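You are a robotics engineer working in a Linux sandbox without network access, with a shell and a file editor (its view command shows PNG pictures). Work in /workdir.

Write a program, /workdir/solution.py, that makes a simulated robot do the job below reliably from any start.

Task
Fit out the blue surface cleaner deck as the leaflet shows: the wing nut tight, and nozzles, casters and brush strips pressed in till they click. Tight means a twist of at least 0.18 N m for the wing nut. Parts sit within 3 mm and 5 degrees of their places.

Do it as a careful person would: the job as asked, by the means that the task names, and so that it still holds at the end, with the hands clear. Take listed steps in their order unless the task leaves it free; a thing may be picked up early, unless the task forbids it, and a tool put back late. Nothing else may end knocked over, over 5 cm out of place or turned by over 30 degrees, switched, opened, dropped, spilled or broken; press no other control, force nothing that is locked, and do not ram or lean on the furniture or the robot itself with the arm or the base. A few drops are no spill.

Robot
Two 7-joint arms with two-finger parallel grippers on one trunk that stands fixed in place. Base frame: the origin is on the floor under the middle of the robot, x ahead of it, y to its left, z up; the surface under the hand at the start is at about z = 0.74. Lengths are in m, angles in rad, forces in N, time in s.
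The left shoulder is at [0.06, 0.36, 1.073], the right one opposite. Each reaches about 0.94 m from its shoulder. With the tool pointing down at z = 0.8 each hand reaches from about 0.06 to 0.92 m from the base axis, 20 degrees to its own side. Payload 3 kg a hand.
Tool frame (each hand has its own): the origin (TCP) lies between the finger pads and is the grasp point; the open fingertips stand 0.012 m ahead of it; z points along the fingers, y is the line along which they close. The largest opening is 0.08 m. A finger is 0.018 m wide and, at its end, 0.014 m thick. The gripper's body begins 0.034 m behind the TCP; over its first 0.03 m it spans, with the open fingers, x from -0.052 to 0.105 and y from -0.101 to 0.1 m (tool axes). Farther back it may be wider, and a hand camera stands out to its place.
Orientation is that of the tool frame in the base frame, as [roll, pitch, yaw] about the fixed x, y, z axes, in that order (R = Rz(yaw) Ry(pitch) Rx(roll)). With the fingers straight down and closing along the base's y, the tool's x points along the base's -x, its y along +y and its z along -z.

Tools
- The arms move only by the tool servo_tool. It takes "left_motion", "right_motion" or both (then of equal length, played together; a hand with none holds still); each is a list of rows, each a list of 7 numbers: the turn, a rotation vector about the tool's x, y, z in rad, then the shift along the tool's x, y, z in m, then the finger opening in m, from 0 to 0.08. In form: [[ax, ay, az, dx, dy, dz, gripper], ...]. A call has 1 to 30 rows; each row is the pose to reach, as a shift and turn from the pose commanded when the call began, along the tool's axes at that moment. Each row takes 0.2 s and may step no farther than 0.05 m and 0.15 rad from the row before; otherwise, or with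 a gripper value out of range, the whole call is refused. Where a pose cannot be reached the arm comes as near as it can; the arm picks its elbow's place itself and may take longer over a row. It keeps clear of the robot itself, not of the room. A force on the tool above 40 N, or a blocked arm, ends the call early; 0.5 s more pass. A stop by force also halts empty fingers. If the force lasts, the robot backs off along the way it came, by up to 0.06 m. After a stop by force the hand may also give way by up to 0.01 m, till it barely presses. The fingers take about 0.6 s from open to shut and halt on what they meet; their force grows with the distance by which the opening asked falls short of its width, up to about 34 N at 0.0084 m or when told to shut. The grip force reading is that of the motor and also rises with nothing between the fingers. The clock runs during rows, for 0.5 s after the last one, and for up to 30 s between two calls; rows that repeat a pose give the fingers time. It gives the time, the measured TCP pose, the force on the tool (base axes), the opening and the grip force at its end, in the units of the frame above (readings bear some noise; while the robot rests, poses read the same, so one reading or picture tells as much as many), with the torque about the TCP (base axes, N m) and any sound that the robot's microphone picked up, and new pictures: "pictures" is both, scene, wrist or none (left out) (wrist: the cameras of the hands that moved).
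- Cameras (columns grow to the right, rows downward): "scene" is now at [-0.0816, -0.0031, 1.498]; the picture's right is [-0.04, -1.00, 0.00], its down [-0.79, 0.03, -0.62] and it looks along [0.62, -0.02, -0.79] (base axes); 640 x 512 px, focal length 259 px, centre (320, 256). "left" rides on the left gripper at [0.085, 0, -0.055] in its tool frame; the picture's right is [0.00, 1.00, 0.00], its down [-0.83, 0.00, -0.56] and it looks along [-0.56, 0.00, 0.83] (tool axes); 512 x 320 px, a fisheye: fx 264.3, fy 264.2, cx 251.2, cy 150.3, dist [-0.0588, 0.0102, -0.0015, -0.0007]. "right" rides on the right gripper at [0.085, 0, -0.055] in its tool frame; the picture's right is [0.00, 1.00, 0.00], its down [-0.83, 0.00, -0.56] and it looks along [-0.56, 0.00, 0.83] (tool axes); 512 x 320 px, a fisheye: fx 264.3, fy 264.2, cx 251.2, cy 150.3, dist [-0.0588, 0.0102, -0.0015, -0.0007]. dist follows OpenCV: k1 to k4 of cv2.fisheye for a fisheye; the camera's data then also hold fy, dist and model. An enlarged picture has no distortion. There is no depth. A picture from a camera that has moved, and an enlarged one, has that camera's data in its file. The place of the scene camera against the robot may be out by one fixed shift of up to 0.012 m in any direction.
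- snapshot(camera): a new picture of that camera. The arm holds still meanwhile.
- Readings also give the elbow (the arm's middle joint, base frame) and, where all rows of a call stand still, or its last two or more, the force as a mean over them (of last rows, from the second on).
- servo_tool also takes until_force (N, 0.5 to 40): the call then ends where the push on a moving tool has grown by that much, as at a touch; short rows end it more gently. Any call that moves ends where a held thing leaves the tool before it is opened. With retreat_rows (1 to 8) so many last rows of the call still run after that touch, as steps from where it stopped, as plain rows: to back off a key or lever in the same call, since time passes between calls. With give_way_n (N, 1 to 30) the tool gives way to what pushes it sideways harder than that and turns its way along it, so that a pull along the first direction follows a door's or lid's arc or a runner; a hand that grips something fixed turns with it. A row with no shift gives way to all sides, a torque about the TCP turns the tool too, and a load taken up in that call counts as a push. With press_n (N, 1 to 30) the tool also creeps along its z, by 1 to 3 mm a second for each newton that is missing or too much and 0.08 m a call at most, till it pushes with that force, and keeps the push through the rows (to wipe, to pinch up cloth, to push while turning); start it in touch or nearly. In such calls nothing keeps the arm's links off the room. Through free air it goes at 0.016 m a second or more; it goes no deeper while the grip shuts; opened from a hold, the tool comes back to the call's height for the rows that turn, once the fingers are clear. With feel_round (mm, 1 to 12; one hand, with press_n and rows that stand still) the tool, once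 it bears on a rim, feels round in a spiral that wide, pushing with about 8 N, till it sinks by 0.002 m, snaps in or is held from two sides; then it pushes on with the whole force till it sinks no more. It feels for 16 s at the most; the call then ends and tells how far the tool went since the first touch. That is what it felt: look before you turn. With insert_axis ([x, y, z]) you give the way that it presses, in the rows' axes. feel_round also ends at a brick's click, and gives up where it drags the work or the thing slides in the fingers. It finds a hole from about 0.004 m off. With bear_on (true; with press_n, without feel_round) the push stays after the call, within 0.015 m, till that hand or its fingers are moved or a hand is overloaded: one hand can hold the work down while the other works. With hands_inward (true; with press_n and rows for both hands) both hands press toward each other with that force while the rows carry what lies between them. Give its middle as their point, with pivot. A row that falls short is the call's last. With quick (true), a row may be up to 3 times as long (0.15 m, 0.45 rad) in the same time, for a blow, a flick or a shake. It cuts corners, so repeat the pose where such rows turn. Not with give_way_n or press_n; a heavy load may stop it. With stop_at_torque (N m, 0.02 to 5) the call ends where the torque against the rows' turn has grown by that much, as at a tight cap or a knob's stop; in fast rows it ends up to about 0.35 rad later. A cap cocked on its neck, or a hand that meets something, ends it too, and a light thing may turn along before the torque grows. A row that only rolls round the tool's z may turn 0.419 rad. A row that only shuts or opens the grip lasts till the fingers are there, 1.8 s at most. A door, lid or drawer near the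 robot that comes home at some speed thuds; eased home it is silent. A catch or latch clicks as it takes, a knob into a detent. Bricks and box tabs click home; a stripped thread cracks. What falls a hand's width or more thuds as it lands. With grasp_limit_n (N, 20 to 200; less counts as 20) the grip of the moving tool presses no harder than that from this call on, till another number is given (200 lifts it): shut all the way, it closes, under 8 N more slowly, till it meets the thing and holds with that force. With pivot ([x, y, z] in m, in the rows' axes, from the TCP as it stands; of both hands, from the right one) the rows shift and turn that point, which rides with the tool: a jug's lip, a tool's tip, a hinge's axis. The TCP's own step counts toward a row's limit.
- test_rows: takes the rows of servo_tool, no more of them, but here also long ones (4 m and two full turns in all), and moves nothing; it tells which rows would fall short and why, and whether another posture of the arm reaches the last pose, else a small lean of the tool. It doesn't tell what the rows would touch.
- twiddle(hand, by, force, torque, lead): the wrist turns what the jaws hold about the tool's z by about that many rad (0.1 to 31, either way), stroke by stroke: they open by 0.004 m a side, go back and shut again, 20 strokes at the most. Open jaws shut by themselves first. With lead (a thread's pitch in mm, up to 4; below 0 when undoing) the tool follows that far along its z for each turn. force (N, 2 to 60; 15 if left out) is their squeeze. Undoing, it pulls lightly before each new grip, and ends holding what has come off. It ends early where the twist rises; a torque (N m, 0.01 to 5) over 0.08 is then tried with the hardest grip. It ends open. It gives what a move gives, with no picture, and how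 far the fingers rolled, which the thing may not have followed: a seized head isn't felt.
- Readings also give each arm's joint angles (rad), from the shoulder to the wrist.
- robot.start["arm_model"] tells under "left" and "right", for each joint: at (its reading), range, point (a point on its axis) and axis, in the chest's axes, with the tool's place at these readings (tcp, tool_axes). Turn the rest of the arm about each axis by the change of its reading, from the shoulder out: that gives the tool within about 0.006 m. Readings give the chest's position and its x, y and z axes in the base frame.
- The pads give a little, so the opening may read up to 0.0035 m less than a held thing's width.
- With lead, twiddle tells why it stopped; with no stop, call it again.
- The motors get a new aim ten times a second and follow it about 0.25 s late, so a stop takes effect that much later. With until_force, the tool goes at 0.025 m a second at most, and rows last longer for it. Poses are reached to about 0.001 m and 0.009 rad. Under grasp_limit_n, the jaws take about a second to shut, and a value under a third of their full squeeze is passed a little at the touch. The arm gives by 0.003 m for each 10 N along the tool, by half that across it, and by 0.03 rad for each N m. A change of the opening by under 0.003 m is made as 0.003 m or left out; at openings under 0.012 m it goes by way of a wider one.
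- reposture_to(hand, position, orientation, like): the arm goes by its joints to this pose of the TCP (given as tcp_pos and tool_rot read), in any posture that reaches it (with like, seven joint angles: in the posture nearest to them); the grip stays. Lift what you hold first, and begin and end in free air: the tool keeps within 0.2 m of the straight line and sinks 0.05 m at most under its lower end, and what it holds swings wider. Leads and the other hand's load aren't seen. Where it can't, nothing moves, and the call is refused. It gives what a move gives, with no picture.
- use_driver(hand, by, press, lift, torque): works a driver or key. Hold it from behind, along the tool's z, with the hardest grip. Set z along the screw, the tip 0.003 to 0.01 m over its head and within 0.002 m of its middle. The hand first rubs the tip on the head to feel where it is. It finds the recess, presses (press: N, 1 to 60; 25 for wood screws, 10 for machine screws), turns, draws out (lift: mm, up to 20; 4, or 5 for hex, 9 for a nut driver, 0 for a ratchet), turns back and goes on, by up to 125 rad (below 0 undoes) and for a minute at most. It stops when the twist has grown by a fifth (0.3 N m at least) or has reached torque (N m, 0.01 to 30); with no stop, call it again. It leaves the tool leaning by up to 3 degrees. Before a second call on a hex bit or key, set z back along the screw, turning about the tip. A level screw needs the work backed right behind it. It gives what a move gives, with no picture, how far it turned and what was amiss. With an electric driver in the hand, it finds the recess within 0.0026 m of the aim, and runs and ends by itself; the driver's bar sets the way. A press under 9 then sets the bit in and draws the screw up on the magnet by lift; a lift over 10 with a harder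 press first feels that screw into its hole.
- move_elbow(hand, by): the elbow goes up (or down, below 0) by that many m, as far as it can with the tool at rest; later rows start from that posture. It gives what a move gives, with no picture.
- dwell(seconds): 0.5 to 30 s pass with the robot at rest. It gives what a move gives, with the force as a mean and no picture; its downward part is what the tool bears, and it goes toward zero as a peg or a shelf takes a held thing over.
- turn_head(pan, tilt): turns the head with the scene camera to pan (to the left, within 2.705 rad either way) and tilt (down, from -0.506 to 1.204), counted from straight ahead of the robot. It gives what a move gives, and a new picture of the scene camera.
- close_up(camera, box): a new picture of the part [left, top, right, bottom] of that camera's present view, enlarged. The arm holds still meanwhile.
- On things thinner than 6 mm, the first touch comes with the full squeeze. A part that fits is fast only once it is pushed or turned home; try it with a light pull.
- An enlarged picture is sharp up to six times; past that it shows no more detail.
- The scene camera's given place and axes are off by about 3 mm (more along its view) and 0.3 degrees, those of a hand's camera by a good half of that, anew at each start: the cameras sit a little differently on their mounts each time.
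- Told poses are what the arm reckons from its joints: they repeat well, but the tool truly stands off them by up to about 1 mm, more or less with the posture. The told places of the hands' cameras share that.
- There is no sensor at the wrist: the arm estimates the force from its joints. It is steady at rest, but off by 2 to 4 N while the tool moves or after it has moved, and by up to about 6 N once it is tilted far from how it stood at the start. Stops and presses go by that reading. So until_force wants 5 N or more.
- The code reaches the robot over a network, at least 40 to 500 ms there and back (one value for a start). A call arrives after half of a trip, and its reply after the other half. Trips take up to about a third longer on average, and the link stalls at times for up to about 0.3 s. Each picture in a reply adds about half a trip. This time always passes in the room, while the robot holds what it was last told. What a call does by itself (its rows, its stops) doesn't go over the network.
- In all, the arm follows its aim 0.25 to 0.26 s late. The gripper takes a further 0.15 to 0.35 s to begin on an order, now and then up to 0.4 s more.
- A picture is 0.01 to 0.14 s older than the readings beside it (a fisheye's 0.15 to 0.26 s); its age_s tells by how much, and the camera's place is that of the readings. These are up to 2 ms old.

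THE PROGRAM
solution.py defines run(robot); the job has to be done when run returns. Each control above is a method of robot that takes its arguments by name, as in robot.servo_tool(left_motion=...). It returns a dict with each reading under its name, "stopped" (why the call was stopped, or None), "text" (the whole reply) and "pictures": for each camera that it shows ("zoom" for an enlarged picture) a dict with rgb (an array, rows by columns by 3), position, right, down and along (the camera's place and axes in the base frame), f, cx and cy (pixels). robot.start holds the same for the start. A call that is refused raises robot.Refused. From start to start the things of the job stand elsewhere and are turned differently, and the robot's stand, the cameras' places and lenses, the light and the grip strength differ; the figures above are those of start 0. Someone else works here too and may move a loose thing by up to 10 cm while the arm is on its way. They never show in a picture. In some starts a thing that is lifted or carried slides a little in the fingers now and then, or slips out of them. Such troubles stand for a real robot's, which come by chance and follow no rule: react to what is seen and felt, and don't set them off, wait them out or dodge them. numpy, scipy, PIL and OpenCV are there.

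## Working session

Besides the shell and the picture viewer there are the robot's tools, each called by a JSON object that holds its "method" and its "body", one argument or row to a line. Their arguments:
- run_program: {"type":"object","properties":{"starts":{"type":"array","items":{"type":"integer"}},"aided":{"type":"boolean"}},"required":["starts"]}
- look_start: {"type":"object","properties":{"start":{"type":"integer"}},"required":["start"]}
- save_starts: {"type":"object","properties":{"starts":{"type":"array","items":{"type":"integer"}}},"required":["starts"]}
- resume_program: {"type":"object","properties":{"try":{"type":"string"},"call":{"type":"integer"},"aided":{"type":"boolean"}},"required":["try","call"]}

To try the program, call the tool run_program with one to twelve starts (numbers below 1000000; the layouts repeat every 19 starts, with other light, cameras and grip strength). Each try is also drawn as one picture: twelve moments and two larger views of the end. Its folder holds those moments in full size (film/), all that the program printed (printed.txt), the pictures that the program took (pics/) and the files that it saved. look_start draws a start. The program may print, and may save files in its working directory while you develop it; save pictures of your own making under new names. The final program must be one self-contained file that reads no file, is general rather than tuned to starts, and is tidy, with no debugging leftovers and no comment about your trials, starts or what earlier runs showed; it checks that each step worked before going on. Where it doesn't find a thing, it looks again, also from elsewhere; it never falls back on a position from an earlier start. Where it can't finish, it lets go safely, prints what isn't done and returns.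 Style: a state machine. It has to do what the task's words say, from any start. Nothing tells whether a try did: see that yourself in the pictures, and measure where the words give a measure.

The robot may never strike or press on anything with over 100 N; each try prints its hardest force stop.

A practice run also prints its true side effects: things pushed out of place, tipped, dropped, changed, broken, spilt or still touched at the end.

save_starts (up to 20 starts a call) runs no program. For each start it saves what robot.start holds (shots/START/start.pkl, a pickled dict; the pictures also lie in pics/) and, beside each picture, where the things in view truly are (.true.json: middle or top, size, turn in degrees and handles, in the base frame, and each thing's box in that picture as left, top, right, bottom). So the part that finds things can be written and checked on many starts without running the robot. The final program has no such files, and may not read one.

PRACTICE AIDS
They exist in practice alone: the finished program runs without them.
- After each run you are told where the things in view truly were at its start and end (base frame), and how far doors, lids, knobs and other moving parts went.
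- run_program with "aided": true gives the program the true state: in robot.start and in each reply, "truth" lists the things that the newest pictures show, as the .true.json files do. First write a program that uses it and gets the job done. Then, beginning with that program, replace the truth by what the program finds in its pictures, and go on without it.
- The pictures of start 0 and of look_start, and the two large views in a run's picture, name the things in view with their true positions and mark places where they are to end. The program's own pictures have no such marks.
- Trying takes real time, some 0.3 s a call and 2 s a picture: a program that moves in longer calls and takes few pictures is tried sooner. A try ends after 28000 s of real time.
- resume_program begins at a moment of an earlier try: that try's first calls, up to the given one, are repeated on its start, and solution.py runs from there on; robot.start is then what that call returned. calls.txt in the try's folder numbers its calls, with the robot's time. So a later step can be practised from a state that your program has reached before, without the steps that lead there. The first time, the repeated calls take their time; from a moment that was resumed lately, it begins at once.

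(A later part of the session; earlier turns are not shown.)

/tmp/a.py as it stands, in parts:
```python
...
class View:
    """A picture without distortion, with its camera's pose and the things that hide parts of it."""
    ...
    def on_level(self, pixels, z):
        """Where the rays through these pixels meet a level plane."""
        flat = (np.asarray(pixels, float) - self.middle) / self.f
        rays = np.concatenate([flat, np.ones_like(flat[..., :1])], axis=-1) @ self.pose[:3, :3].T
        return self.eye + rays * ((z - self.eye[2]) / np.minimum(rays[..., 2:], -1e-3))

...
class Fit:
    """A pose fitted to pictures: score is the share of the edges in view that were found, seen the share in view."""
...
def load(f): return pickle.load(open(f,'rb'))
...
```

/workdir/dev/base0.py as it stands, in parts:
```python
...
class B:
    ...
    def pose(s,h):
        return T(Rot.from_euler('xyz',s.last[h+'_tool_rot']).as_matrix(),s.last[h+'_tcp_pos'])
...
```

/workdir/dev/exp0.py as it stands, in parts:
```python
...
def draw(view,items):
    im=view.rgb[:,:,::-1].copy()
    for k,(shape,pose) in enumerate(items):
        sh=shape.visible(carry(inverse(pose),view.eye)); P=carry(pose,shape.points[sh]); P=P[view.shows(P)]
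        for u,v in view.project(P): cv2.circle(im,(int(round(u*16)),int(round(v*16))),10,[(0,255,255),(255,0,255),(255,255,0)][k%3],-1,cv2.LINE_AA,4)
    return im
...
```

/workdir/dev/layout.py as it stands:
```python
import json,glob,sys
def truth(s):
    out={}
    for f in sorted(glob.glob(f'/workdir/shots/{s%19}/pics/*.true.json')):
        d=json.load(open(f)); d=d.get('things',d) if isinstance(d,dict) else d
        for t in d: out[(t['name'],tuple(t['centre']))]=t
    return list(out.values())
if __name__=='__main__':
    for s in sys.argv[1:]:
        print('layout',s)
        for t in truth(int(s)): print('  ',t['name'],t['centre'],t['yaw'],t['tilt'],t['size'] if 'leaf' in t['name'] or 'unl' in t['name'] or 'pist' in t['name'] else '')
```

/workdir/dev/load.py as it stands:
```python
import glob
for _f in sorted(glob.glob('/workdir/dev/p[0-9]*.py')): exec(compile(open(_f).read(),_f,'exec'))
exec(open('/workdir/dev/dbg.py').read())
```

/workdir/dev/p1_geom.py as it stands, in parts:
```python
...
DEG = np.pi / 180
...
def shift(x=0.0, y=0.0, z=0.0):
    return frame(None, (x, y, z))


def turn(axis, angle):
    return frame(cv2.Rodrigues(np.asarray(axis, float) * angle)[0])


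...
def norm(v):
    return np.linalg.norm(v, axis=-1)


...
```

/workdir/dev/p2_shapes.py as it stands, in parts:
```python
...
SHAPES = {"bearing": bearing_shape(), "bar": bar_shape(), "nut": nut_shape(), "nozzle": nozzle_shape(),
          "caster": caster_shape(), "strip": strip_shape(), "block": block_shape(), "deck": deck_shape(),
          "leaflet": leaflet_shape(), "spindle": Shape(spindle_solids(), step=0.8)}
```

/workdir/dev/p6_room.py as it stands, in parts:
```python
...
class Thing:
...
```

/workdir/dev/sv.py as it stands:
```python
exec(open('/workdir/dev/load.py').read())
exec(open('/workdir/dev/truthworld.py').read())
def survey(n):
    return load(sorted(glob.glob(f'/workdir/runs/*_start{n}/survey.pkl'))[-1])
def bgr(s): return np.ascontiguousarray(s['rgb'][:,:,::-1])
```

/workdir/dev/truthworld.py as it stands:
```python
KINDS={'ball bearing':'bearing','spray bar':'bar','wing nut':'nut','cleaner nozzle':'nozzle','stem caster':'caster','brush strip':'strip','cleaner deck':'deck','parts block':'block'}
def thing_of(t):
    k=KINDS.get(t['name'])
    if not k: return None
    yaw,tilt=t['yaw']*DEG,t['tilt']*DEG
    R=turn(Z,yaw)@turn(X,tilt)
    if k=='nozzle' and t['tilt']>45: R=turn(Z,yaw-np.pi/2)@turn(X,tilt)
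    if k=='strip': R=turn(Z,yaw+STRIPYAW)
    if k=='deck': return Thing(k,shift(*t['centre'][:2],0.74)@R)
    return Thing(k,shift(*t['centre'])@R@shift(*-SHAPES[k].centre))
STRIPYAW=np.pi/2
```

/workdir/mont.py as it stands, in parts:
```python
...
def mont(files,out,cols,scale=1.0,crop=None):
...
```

{"method": "run_program", "body": {
  "starts": [200,201,202,203,204,205,206,207,208],
  "aided": true
}}

```text
start 200: the program ran to its end; ended at 49 s after 48 calls; force stops 0; side effects: none; picture: runs/024_start200/film.png
truly, at the start (base frame, m): ball bearing middle [0.695, -0.078, 0.744], turned -29.0 degrees; spray bar middle [0.618, -0.458, 0.749], turned 3.0 degrees; wing nut middle [0.381, -0.264, 0.747], turned -174.0 degrees; cleaner nozzle middle [0.677, -0.399, 0.75], turned -169.0 degrees; cleaner nozzle middle [0.389, -0.45, 0.75], turned 23.0 degrees; stem caster middle [0.695, -0.276, 0.753], turned -48.0 degrees; stem caster middle [0.385, -0.352, 0.753], turned 106.0 degrees; stem caster middle [0.521, -0.519, 0.753], turned -107.0 degrees; stem caster middle [0.521, -0.244, 0.753], turned -106.0 degrees; brush strip middle [0.4, 0.12, 0.758], turned 0.0 degrees; brush strip middle [0.443, 0.382, 0.758], turned 3.0 degrees; brush strip middle [0.616, 0.213, 0.758], turned -5.0 degrees; brush strip middle [0.531, 0.288, 0.758], turned -2.0 degrees; parts block middle [0.545, -0.325, 0.751], turned -90.0 degrees; cleaner deck middle [0.515, -0.07, 0.79], turned -90.0 degrees; leaflet middle [0.852, -0.141, 0.873], turned -90.0 degrees
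truly, at the end (base frame, m): ball bearing middle [0.695, -0.078, 0.744], turned -29.0 degrees; spray bar middle [0.618, -0.458, 0.749], turned 3.0 degrees; wing nut middle [0.381, -0.264, 0.747], turned -174.0 degrees; cleaner nozzle middle [0.677, -0.399, 0.75], turned -169.0 degrees; cleaner nozzle middle [0.389, -0.45, 0.75], turned 23.0 degrees; stem caster middle [0.695, -0.276, 0.753], turned -48.0 degrees; stem caster middle [0.385, -0.352, 0.753], turned 106.0 degrees; stem caster middle [0.521, -0.519, 0.753], turned -107.0 degrees; stem caster middle [0.521, -0.244, 0.753], turned -106.0 degrees; brush strip middle [0.4, 0.12, 0.758], turned 0.0 degrees; brush strip middle [0.443, 0.382, 0.758], turned 3.0 degrees; brush strip middle [0.616, 0.213, 0.758], turned -5.0 degrees; brush strip middle [0.531, 0.288, 0.758], turned -2.0 degrees; cleaner deck middle [0.515, -0.07, 0.79], turned -90.0 degrees; new piston middle [0.48, 0.465, 0.772], turned -90.0 degrees; piston collar middle [0.48, 0.465, 0.747], turned -90.0 degrees

start 201: the program ran to its end; ended at 53 s after 48 calls; force stops 0; side effects: none; picture: runs/024_start201/film.png
truly, at the start (base frame, m): ball bearing middle [0.44, -0.265, 0.744], turned 85.0 degrees; spray bar middle [0.648, -0.377, 0.749], turned 177.0 degrees; wing nut middle [0.395, -0.073, 0.747], turned 75.0 degrees; cleaner nozzle middle [0.737, -0.155, 0.75], turned 108.0 degrees; cleaner nozzle middle [0.441, -0.33, 0.75], turned 139.0 degrees; stem caster middle [0.822, -0.307, 0.753], turned -157.0 degrees; stem caster middle [0.653, -0.455, 0.753], turned 93.0 degrees; stem caster middle [0.767, -0.061, 0.753], turned -159.0 degrees; stem caster middle [0.484, -0.454, 0.753], turned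 -9.0 degrees; brush strip middle [0.468, 0.442, 0.758], turned -173.0 degrees; brush strip middle [0.505, 0.201, 0.758], turned -174.0 degrees; brush strip middle [0.547, 0.282, 0.758], turned 3.0 degrees; brush strip middle [0.481, 0.352, 0.758], turned 0.0 degrees; parts block middle [0.595, -0.275, 0.751], turned -90.0 degrees; cleaner deck middle [0.565, -0.02, 0.79], turned -90.0 degrees; leaflet middle [0.92, -0.012, 0.873], turned -88.0 degrees
truly, at the end (base frame, m): ball bearing middle [0.44, -0.265, 0.744], turned 85.0 degrees; spray bar middle [0.648, -0.377, 0.749], turned 177.0 degrees; wing nut middle [0.395, -0.073, 0.747], turned 75.0 degrees; cleaner nozzle middle [0.737, -0.155, 0.75], turned 108.0 degrees; cleaner nozzle middle [0.441, -0.33, 0.75], turned 139.0 degrees; stem caster middle [0.822, -0.307, 0.753], turned -157.0 degrees; stem caster middle [0.653, -0.455, 0.753], turned 93.0 degrees; stem caster middle [0.767, -0.061, 0.753], turned -159.0 degrees; stem caster middle [0.484, -0.454, 0.753], turned -9.0 degrees; brush strip middle [0.468, 0.442, 0.758], turned -173.0 degrees; brush strip middle [0.505, 0.201, 0.758], turned -174.0 degrees; brush strip middle [0.547, 0.282, 0.758], turned 3.0 degrees; brush strip middle [0.481, 0.352, 0.758], turned 0.0 degrees; cleaner deck middle [0.565, -0.02, 0.79], turned -90.0 degrees; new piston middle [0.53, 0.515, 0.772], turned -90.0 degrees; piston collar middle [0.53, 0.515, 0.747], turned -90.0 degrees

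start 202: the program ran to its end; ended at 69 s after 47 calls; force stops 0; side effects: none; picture: runs/024_start202/film.png
truly, at the start (base frame, m): ball bearing middle [0.389, -0.02, 0.744], turned 101.0 degrees; spray bar middle [0.491, -0.448, 0.749], turned 20.0 degrees; wing nut middle [0.328, -0.258, 0.747], turned -130.0 degrees; cleaner nozzle middle [0.593, -0.246, 0.75], turned -83.0 degrees; cleaner nozzle middle [0.703, -0.367, 0.75], turned 93.0 degrees; stem caster middle [0.393, -0.281, 0.753], turned 112.0 degrees; stem caster middle [0.388, -0.351, 0.753], turned -78.0 degrees; stem caster middle [0.695, -0.265, 0.753], turned 38.0 degrees; stem caster middle [0.312, -0.182, 0.753], turned -57.0 degrees; brush strip middle [0.518, 0.117, 0.758], turned 1.0 degrees; brush strip middle [0.51, 0.188, 0.758], turned 0.0 degrees; brush strip middle [0.553, 0.267, 0.758], turned 16.0 degrees; brush strip middle [0.544, 0.379, 0.758], turned -166.0 degrees; cleaner deck middle [0.515, -0.07, 0.79], turned -90.0 degrees; leaflet middle [0.83, 0.001, 0.873], turned -93.0 degrees; parts block middle [0.545, -0.325, 0.751], turned -90.0 degrees
truly, at the end (base frame, m): ball bearing middle [0.389, -0.02, 0.744], turned 101.0 degrees; spray bar middle [0.491, -0.448, 0.749], turned 20.0 degrees; wing nut middle [0.328, -0.258, 0.747], turned -130.0 degrees; cleaner nozzle middle [0.593, -0.246, 0.75], turned -83.0 degrees; cleaner nozzle middle [0.703, -0.367, 0.75], turned 93.0 degrees; stem caster middle [0.393, -0.281, 0.753], turned 112.0 degrees; stem caster middle [0.388, -0.351, 0.753], turned -78.0 degrees; stem caster middle [0.695, -0.265, 0.753], turned 38.0 degrees; stem caster middle [0.312, -0.182, 0.753], turned -57.0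 degrees; brush strip middle [0.518, 0.117, 0.758], turned 1.0 degrees; brush strip middle [0.51, 0.188, 0.758], turned 0.0 degrees; brush strip middle [0.553, 0.267, 0.758], turned 16.0 degrees; brush strip middle [0.544, 0.379, 0.758], turned -166.0 degrees; cleaner deck middle [0.515, -0.07, 0.79], turned -90.0 degrees; new piston middle [0.48, 0.465, 0.772], turned -90.0 degrees; leaflet middle [0.83, 0.001, 0.873], turned -93.0 degrees

start 203: the program ran to its end; ended at 79 s after 48 calls; force stops 0; side effects: none; picture: runs/024_start203/film.png
truly, at the start (base frame, m): ball bearing middle [0.623, -0.448, 0.744], turned -123.0 degrees; spray bar middle [0.58, -0.395, 0.749], turned 0.0 degrees; wing nut middle [0.738, -0.12, 0.747], turned 104.0 degrees; cleaner nozzle middle [0.565, -0.187, 0.75], turned -88.0 degrees; cleaner nozzle middle [0.4, -0.21, 0.75], turned 151.0 degrees; stem caster middle [0.512, -0.464, 0.753], turned 63.0 degrees; stem caster middle [0.507, -0.362, 0.753], turned 89.0 degrees; stem caster middle [0.776, -0.27, 0.753], turned 19.0 degrees; stem caster middle [0.42, -0.301, 0.753], turned -137.0 degrees; brush strip middle [0.53, 0.166, 0.758], turned 2.0 degrees; brush strip middle [0.56, 0.238, 0.758], turned 0.0 degrees; brush strip middle [0.523, 0.316, 0.758], turned 14.0 degrees; brush strip middle [0.634, 0.418, 0.758], turned 178.0 degrees; parts block middle [0.595, -0.275, 0.751], turned -90.0 degrees; cleaner deck middle [0.565, -0.02, 0.79], turned -90.0 degrees; leaflet middle [0.878, 0.06, 0.873], turned -89.0 degrees
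truly, at the end (base frame, m): ball bearing middle [0.623, -0.448, 0.744], turned -123.0 degrees; spray bar middle [0.58, -0.395, 0.749], turned 0.0 degrees; wing nut middle [0.738, -0.12, 0.747], turned 104.0 degrees; cleaner nozzle middle [0.565, -0.187, 0.75], turned -88.0 degrees; cleaner nozzle middle [0.4, -0.21, 0.75], turned 151.0 degrees; stem caster middle [0.512, -0.464, 0.753], turned 63.0 degrees; stem caster middle [0.507, -0.362, 0.753], turned 89.0 degrees; stem caster middle [0.776, -0.27, 0.753], turned 19.0 degrees; stem caster middle [0.42, -0.301, 0.753], turned -137.0 degrees; brush strip middle [0.53, 0.166, 0.758], turned 2.0 degrees; brush strip middle [0.56, 0.238, 0.758], turned 0.0 degrees; brush strip middle [0.523, 0.316, 0.758], turned 14.0 degrees; brush strip middle [0.634, 0.418, 0.758], turned 178.0 degrees; cleaner deck middle [0.565, -0.02, 0.79], turned -90.0 degrees; new piston middle [0.53, 0.515, 0.772], turned -90.0 degrees; leaflet middle [0.878, 0.06, 0.873], turned -89.0 degrees

start 204: the program ran to its end; ended at 67 s after 48 calls; force stops 0; side effects: none; picture: runs/024_start204/film.png
truly, at the start (base frame, m): ball bearing middle [0.328, -0.219, 0.744], turned 43.0 degrees; spray bar middle [0.578, -0.397, 0.749], turned 178.0 degrees; wing nut middle [0.428, -0.381, 0.747], turned -82.0 degrees; cleaner nozzle middle [0.274, 0.056, 0.75], turned -89.0 degrees; cleaner nozzle middle [0.273, -0.22, 0.75], turned 57.0 degrees; stem caster middle [0.334, -0.312, 0.753], turned -43.0 degrees; stem caster middle [0.655, -0.342, 0.753], turned -106.0 degrees; stem caster middle [0.619, -0.258, 0.753], turned 134.0 degrees; stem caster middle [0.442, -0.458, 0.753], turned 78.0 degrees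; brush strip middle [0.443, 0.178, 0.758], turned -179.0 degrees; brush strip middle [0.46, 0.238, 0.758], turned 0.0 degrees; brush strip middle [0.46, 0.288, 0.758], turned 0.0 degrees; brush strip middle [0.46, 0.37, 0.758], turned 21.0 degrees; parts block middle [0.495, -0.275, 0.751], turned -90.0 degrees; cleaner deck middle [0.465, -0.02, 0.79], turned -90.0 degrees; leaflet middle [0.755, 0.059, 0.873], turned -83.0 degrees
truly, at the end (base frame, m): ball bearing middle [0.328, -0.219, 0.744], turned 43.0 degrees; spray bar middle [0.578, -0.397, 0.749], turned 178.0 degrees; wing nut middle [0.428, -0.381, 0.747], turned -82.0 degrees; cleaner nozzle middle [0.274, 0.056, 0.75], turned -89.0 degrees; cleaner nozzle middle [0.273, -0.22, 0.75], turned 57.0 degrees; stem caster middle [0.334, -0.312, 0.753], turned -43.0 degrees; stem caster middle [0.655, -0.342, 0.753], turned -106.0 degrees; stem caster middle [0.619, -0.258, 0.753], turned 134.0 degrees; stem caster middle [0.442, -0.458, 0.753], turned 78.0 degrees; brush strip middle [0.443, 0.178, 0.758], turned -179.0 degrees; brush strip middle [0.46, 0.238, 0.758], turned 0.0 degrees; brush strip middle [0.46, 0.288, 0.758], turned 0.0 degrees; brush strip middle [0.46, 0.37, 0.758], turned 21.0 degrees; cleaner deck middle [0.465, -0.02, 0.79], turned -90.0 degrees; leaflet middle [0.755, 0.059, 0.873], turned -83.0 degrees; new piston middle [0.43, 0.515, 0.772], turned -90.0 degrees

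start 205: the program ran to its end; ended at 56 s after 47 calls; force stops 0; side effects: none; picture: runs/024_start205/film.png
truly, at the start (base frame, m): ball bearing middle [0.389, -0.043, 0.744], turned -73.0 degrees; spray bar middle [0.469, -0.505, 0.749], turned 125.0 degrees; wing nut middle [0.741, -0.189, 0.747], turned -111.0 degrees; cleaner nozzle middle [0.383, -0.338, 0.75], turned 37.0 degrees; cleaner nozzle middle [0.387, -0.124, 0.75], turned 132.0 degrees; stem caster middle [0.445, -0.195, 0.753], turned -123.0 degrees; stem caster middle [0.781, -0.311, 0.753], turned 74.0 degrees; stem caster middle [0.424, -0.254, 0.753], turned -155.0 degrees; stem caster middle [0.61, -0.393, 0.753], turned -22.0 degrees; brush strip middle [0.559, 0.168, 0.758], turned -8.0 degrees; brush strip middle [0.56, 0.238, 0.758], turned 0.0 degrees; brush strip middle [0.56, 0.288, 0.758], turned 0.0 degrees; brush strip middle [0.644, 0.41, 0.758], turned 5.0 degrees; parts block middle [0.595, -0.275, 0.751], turned -90.0 degrees; cleaner deck middle [0.565, -0.02, 0.79], turned -90.0 degrees; new piston middle [0.53, 0.515, 0.772], turned -90.0 degrees
truly, at the end (base frame, m): ball bearing middle [0.389, -0.043, 0.744], turned -73.0 degrees; spray bar middle [0.469, -0.505, 0.749], turned 125.0 degrees; wing nut middle [0.741, -0.189, 0.747], turned -111.0 degrees; cleaner nozzle middle [0.383, -0.338, 0.75], turned 37.0 degrees; cleaner nozzle middle [0.387, -0.124, 0.75], turned 132.0 degrees; stem caster middle [0.445, -0.195, 0.753], turned -123.0 degrees; stem caster middle [0.781, -0.311, 0.753], turned 74.0 degrees; stem caster middle [0.424, -0.254, 0.753], turned -155.0 degrees; stem caster middle [0.61, -0.393, 0.753], turned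 -22.0 degrees; brush strip middle [0.559, 0.168, 0.758], turned -8.0 degrees; brush strip middle [0.56, 0.238, 0.758], turned 0.0 degrees; brush strip middle [0.56, 0.288, 0.758], turned 0.0 degrees; brush strip middle [0.644, 0.41, 0.758], turned 5.0 degrees; cleaner deck middle [0.565, -0.02, 0.79], turned -90.0 degrees; new piston middle [0.53, 0.515, 0.772], turned -90.0 degrees; piston collar middle [0.53, 0.515, 0.747], turned -90.0 degrees

start 206: the program ran to its end; ended at 59 s after 48 calls; force stops 0; side effects: none; picture: runs/024_start206/film.png
truly, at the start (base frame, m): spray bar middle [0.63, -0.445, 0.749], turned 0.0 degrees; wing nut middle [0.486, -0.279, 0.747], turned -97.0 degrees; cleaner nozzle middle [0.559, -0.503, 0.75], turned -42.0 degrees; cleaner nozzle middle [0.884, -0.272, 0.75], turned -25.0 degrees; stem caster middle [0.521, -0.349, 0.776], turned -32.0 degrees; stem caster middle [0.712, -0.507, 0.753], turned -62.0 degrees; stem caster middle [0.69, -0.236, 0.753], turned 49.0 degrees; stem caster middle [0.454, -0.425, 0.753], turned -63.0 degrees; brush strip middle [0.652, 0.131, 0.758], turned 3.0 degrees; brush strip middle [0.61, 0.188, 0.758], turned 0.0 degrees; brush strip middle [0.586, 0.264, 0.758], turned 13.0 degrees; brush strip middle [0.56, 0.388, 0.758], turned -169.0 degrees; parts block middle [0.624, -0.348, 0.751], turned -88.0 degrees; cleaner deck middle [0.615, -0.07, 0.79], turned -90.0 degrees; leaflet middle [0.924, -0.018, 0.873], turned -89.0 degrees
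truly, at the end (base frame, m): spray bar middle [0.63, -0.445, 0.749], turned 0.0 degrees; wing nut middle [0.486, -0.279, 0.747], turned -97.0 degrees; cleaner nozzle middle [0.559, -0.503, 0.75], turned -42.0 degrees; cleaner nozzle middle [0.884, -0.272, 0.75], turned -25.0 degrees; stem caster middle [0.521, -0.349, 0.776], turned -32.0 degrees; stem caster middle [0.712, -0.507, 0.753], turned -62.0 degrees; stem caster middle [0.69, -0.236, 0.753], turned 49.0 degrees; stem caster middle [0.454, -0.425, 0.753], turned -63.0 degrees; brush strip middle [0.652, 0.131, 0.758], turned 3.0 degrees; brush strip middle [0.61, 0.188, 0.758], turned 0.0 degrees; brush strip middle [0.586, 0.264, 0.758], turned 13.0 degrees; brush strip middle [0.56, 0.388, 0.758], turned -169.0 degrees; cleaner deck middle [0.615, -0.07, 0.79], turned -90.0 degrees; new piston middle [0.58, 0.465, 0.772], turned -90.0 degrees; piston collar middle [0.58, 0.465, 0.747], turned -90.0 degrees; leaflet middle [0.924, -0.018, 0.873], turned -89.0 degrees

start 207: the program ran to its end; ended at 50 s after 48 calls; force stops 0; side effects: none; picture: runs/024_start207/film.png
truly, at the start (base frame, m): spray bar middle [0.59, -0.475, 0.749], turned 140.0 degrees; wing nut middle [0.371, -0.302, 0.747], turned 88.0 degrees; cleaner nozzle middle [0.365, -0.388, 0.75], turned -91.0 degrees; cleaner nozzle middle [0.447, -0.241, 0.75], turned 142.0 degrees; stem caster middle [0.333, -0.048, 0.753], turned -106.0 degrees; stem caster middle [0.694, -0.163, 0.753], turned -3.0 degrees; stem caster middle [0.337, -0.143, 0.753], turned 162.0 degrees; stem caster middle [0.747, -0.344, 0.753], turned 129.0 degrees; brush strip middle [0.527, 0.13, 0.758], turned -8.0 degrees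; brush strip middle [0.551, 0.382, 0.758], turned 169.0 degrees; brush strip middle [0.388, 0.203, 0.758], turned -93.0 degrees; brush strip middle [0.63, 0.228, 0.758], turned 173.0 degrees; parts block middle [0.545, -0.325, 0.751], turned -90.0 degrees; cleaner deck middle [0.515, -0.07, 0.79], turned -90.0 degrees; leaflet middle [0.852, 0.028, 0.873], turned -88.0 degrees
truly, at the end (base frame, m): ball bearing middle [0.505, -0.174, 0.744], turned -45.0 degrees; spray bar middle [0.59, -0.475, 0.749], turned 140.0 degrees; wing nut middle [0.371, -0.302, 0.747], turned 88.0 degrees; cleaner nozzle middle [0.365, -0.388, 0.75], turned -91.0 degrees; cleaner nozzle middle [0.447, -0.241, 0.75], turned 142.0 degrees; stem caster middle [0.333, -0.048, 0.753], turned -106.0 degrees; stem caster middle [0.694, -0.163, 0.753], turned -3.0 degrees; stem caster middle [0.337, -0.143, 0.753], turned 162.0 degrees; stem caster middle [0.747, -0.344, 0.753], turned 129.0 degrees; brush strip middle [0.527, 0.13, 0.758], turned -8.0 degrees; brush strip middle [0.551, 0.382, 0.758], turned 169.0 degrees; brush strip middle [0.388, 0.203, 0.758], turned -93.0 degrees; brush strip middle [0.63, 0.228, 0.758], turned 173.0 degrees; cleaner deck middle [0.515, -0.07, 0.79], turned -90.0 degrees; new piston middle [0.48, 0.465, 0.772], turned -90.0 degrees; piston collar middle [0.48, 0.465, 0.747], turned -90.0 degrees

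start 208: the program ran to its end; ended at 74 s after 48 calls; force stops 0; side effects: none; picture: runs/024_start208/film.png
truly, at the start (base frame, m): ball bearing middle [0.298, -0.003, 0.744], turned -107.0 degrees; spray bar middle [0.555, -0.465, 0.749], turned -83.0 degrees; wing nut middle [0.298, -0.315, 0.747], turned 174.0 degrees; cleaner nozzle middle [0.286, -0.245, 0.75], turned 0.0 degrees; cleaner nozzle middle [0.314, -0.185, 0.75], turned -167.0 degrees; stem caster middle [0.707, -0.344, 0.753], turned -31.0 degrees; stem caster middle [0.383, -0.231, 0.776], turned 28.0 degrees; stem caster middle [0.448, -0.362, 0.753], turned 92.0 degrees; stem caster middle [0.703, -0.254, 0.753], turned -20.0 degrees; brush strip middle [0.449, 0.17, 0.758], turned 6.0 degrees; brush strip middle [0.417, 0.244, 0.758], turned 2.0 degrees; brush strip middle [0.556, 0.33, 0.758], turned -2.0 degrees; brush strip middle [0.459, 0.42, 0.758], turned -7.0 degrees; cleaner deck middle [0.465, -0.02, 0.79], turned -90.0 degrees; parts block middle [0.486, -0.247, 0.751], turned -92.0 degrees; leaflet middle [0.769, 0.037, 0.873], turned -91.0 degrees
truly, at the end (base frame, m): ball bearing middle [0.298, -0.003, 0.744], turned -107.0 degrees; spray bar middle [0.555, -0.465, 0.749], turned -83.0 degrees; wing nut middle [0.298, -0.315, 0.747], turned 174.0 degrees; cleaner nozzle middle [0.286, -0.245, 0.75], turned 0.0 degrees; cleaner nozzle middle [0.314, -0.185, 0.75], turned -167.0 degrees; stem caster middle [0.707, -0.344, 0.753], turned -31.0 degrees; stem caster middle [0.383, -0.231, 0.776], turned 28.0 degrees; stem caster middle [0.448, -0.362, 0.753], turned 92.0 degrees; stem caster middle [0.703, -0.254, 0.753], turned -20.0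 degrees; brush strip middle [0.449, 0.17, 0.758], turned 6.0 degrees; brush strip middle [0.417, 0.244, 0.758], turned 2.0 degrees; brush strip middle [0.556, 0.33, 0.758], turned -2.0 degrees; brush strip middle [0.459, 0.42, 0.758], turned -7.0 degrees; cleaner deck middle [0.465, -0.02, 0.79], turned -90.0 degrees; new piston middle [0.43, 0.515, 0.772], turned -90.0 degrees; leaflet middle [0.769, 0.037, 0.873], turned -91.0 degrees
```

```bash
cd /workdir; python -c "
exec(open('dev/sv.py').read())
ims=[]
for n,names in ((206,('low180','low-90','low0','low90','scene0','right3')),(207,('low-90',)),(202,('low180',)),(198,('low-90',))):
    S=survey(n)
    for s in S['shots']:
        if s['name'] in names:
            im=bgr(s); im=im[:,-512:] if im.shape[1]>512 else im; im=im.copy(); cv2.putText(im,'%d %s'%(n,s['name']),(5,20),0,.7,(0,255,255),2); ims.append(im)
mont(ims,'v/a.png',3,0.9)
"
```

```text
(no output)
```

View /workdir/v/a.png

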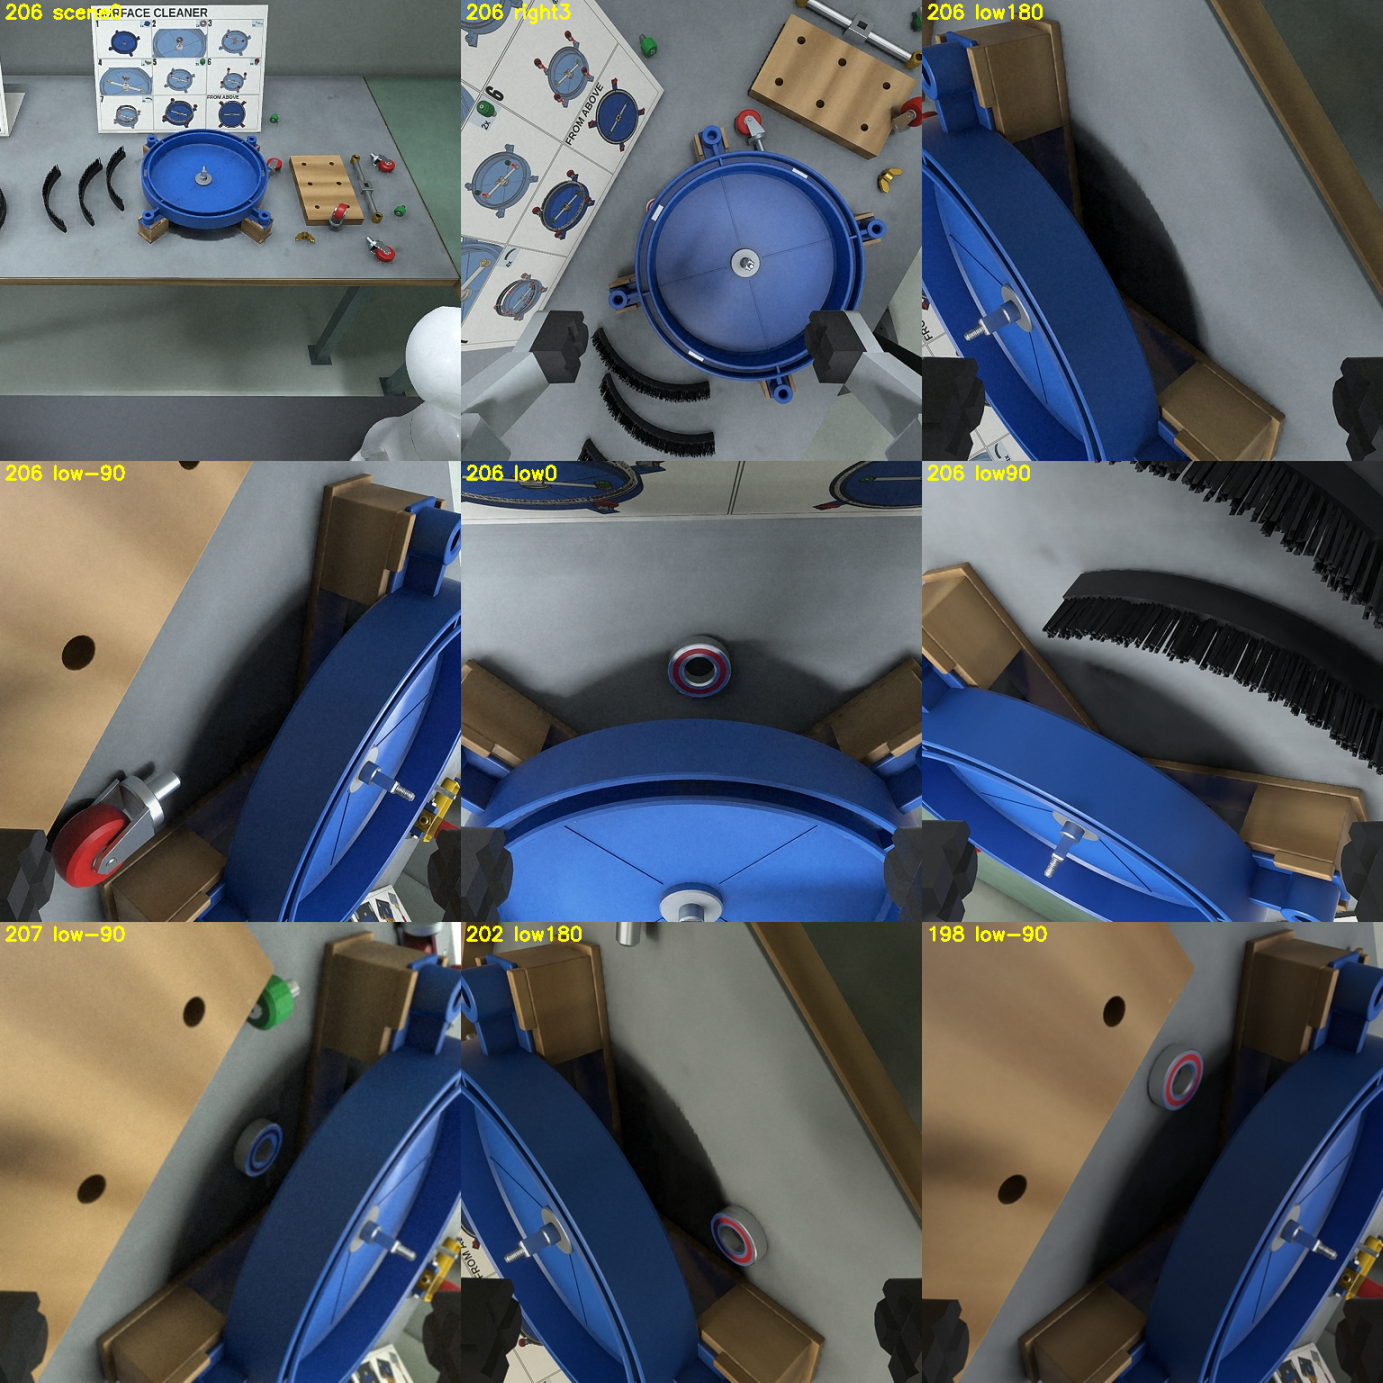

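```bash
cd /workdir; cat > dev/mktruth.py <<'EOF'
exec(open('/workdir/dev/sv.py').read())
from layout import truth
out={}
for l in range(19):
    S=survey(190+l); T={}
    for t in truth(l)+S['truth']:
        T[(t['name'],)+tuple(np.round(np.array(t['centre'][:2])/0.001).astype(int))]=t
    L=[]
    for t in T.values():
        if not any(u['name']==t['name'] and norm(np.array(u['centre'])-t['centre'])<.005 for u in L): L.append(t)
    if l==16:
        s=[s for s in S['shots'] if s['name']=='low0'][0]; v=View(s,s['pose']); p=v.on_level([(700-461)/.9,(671-461)/.9],.749)
        f=Fit(SHAPES['bearing'],shift(p[0],p[1],.74),[v],[1e-3,1e-3,1e-3,.01,.01,1e-4],(4,2,1)); print(f.pose[:3,3],f.score)
        L.append(dict(name='ball bearing',centre=[*f.pose[:2,3],.7445],yaw=0,tilt=0))
    out[l]=L; print(l,len([t for t in L if t['name'] in KINDS]),[t['name'][:4] for t in L if t['name'] not in KINDS],end='; ')
pickle.dump(out,open('/workdir/dev/truths.pkl','wb'))
EOF
python dev/mktruth.py
cat >> dev/sv.py <<'EOF'
def world(l):
    L=load('/workdir/dev/truths.pkl')[l%19]; out=[t for t in map(thing_of,L) if t]
    for t in L:
        if t['name']=='leaflet': out.append(Thing('leaflet',shift(*t['centre'][:2],.74)@turn(Z,(t['yaw']+90)*DEG)@shift(-.096)))
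    return out
EOF
python -c "
exec(open('dev/sv.py').read())
ims=[]
for n in (194,197,200,203,205,191):
    S=survey(n); s=[s for s in S['shots'] if s['name']=='scene0'][0]; v=View(s,s['pose'])
    ims.append(draw(v,[(t.shape,t.pose) for t in world(n) if t.kind in('leaflet','block')])[:400])
mont(ims,'v/a.png',3,0.9)
"
```

```text
0 15 ['leaf', 'pres', 'new ', 'pist']; 1 15 ['leaf', 'pres', 'new ', 'pist']; 2 15 ['leaf', 'pres', 'new ', 'pist']; 3 15 ['new ', 'pres', 'pist', 'leaf']; 4 15 ['new ', 'pres', 'leaf', 'pist']; 5 15 ['leaf', 'pres', 'new ', 'pist']; 6 15 ['new ', 'pist', 'pres', 'leaf']; 7 15 ['leaf', 'pres', 'new ', 'pist']; 8 15 ['pres', 'new ', 'pist', 'leaf']; 9 15 ['new ', 'leaf', 'pres', 'pist']; 10 15 ['leaf', 'pres', 'new ', 'pist']; 11 15 ['new ', 'leaf', 'pres', 'pist']; 12 15 ['new ', 'leaf', 'pres', 'pist']; 13 15 ['leaf', 'new ', 'pres', 'pist']; 14 15 ['leaf', 'pres', 'new ', 'pist']; 15 15 ['new ', 'pist', 'pres', 'leaf']; [ 0.7527 -0.0746  0.74  ] 0.7929742547274745
16 16 ['new ', 'pist', 'leaf', 'pres']; 17 15 ['leaf', 'pres', 'new ', 'pist']; 18 15 ['leaf', 'new ', 'pres', 'pist']; 
```

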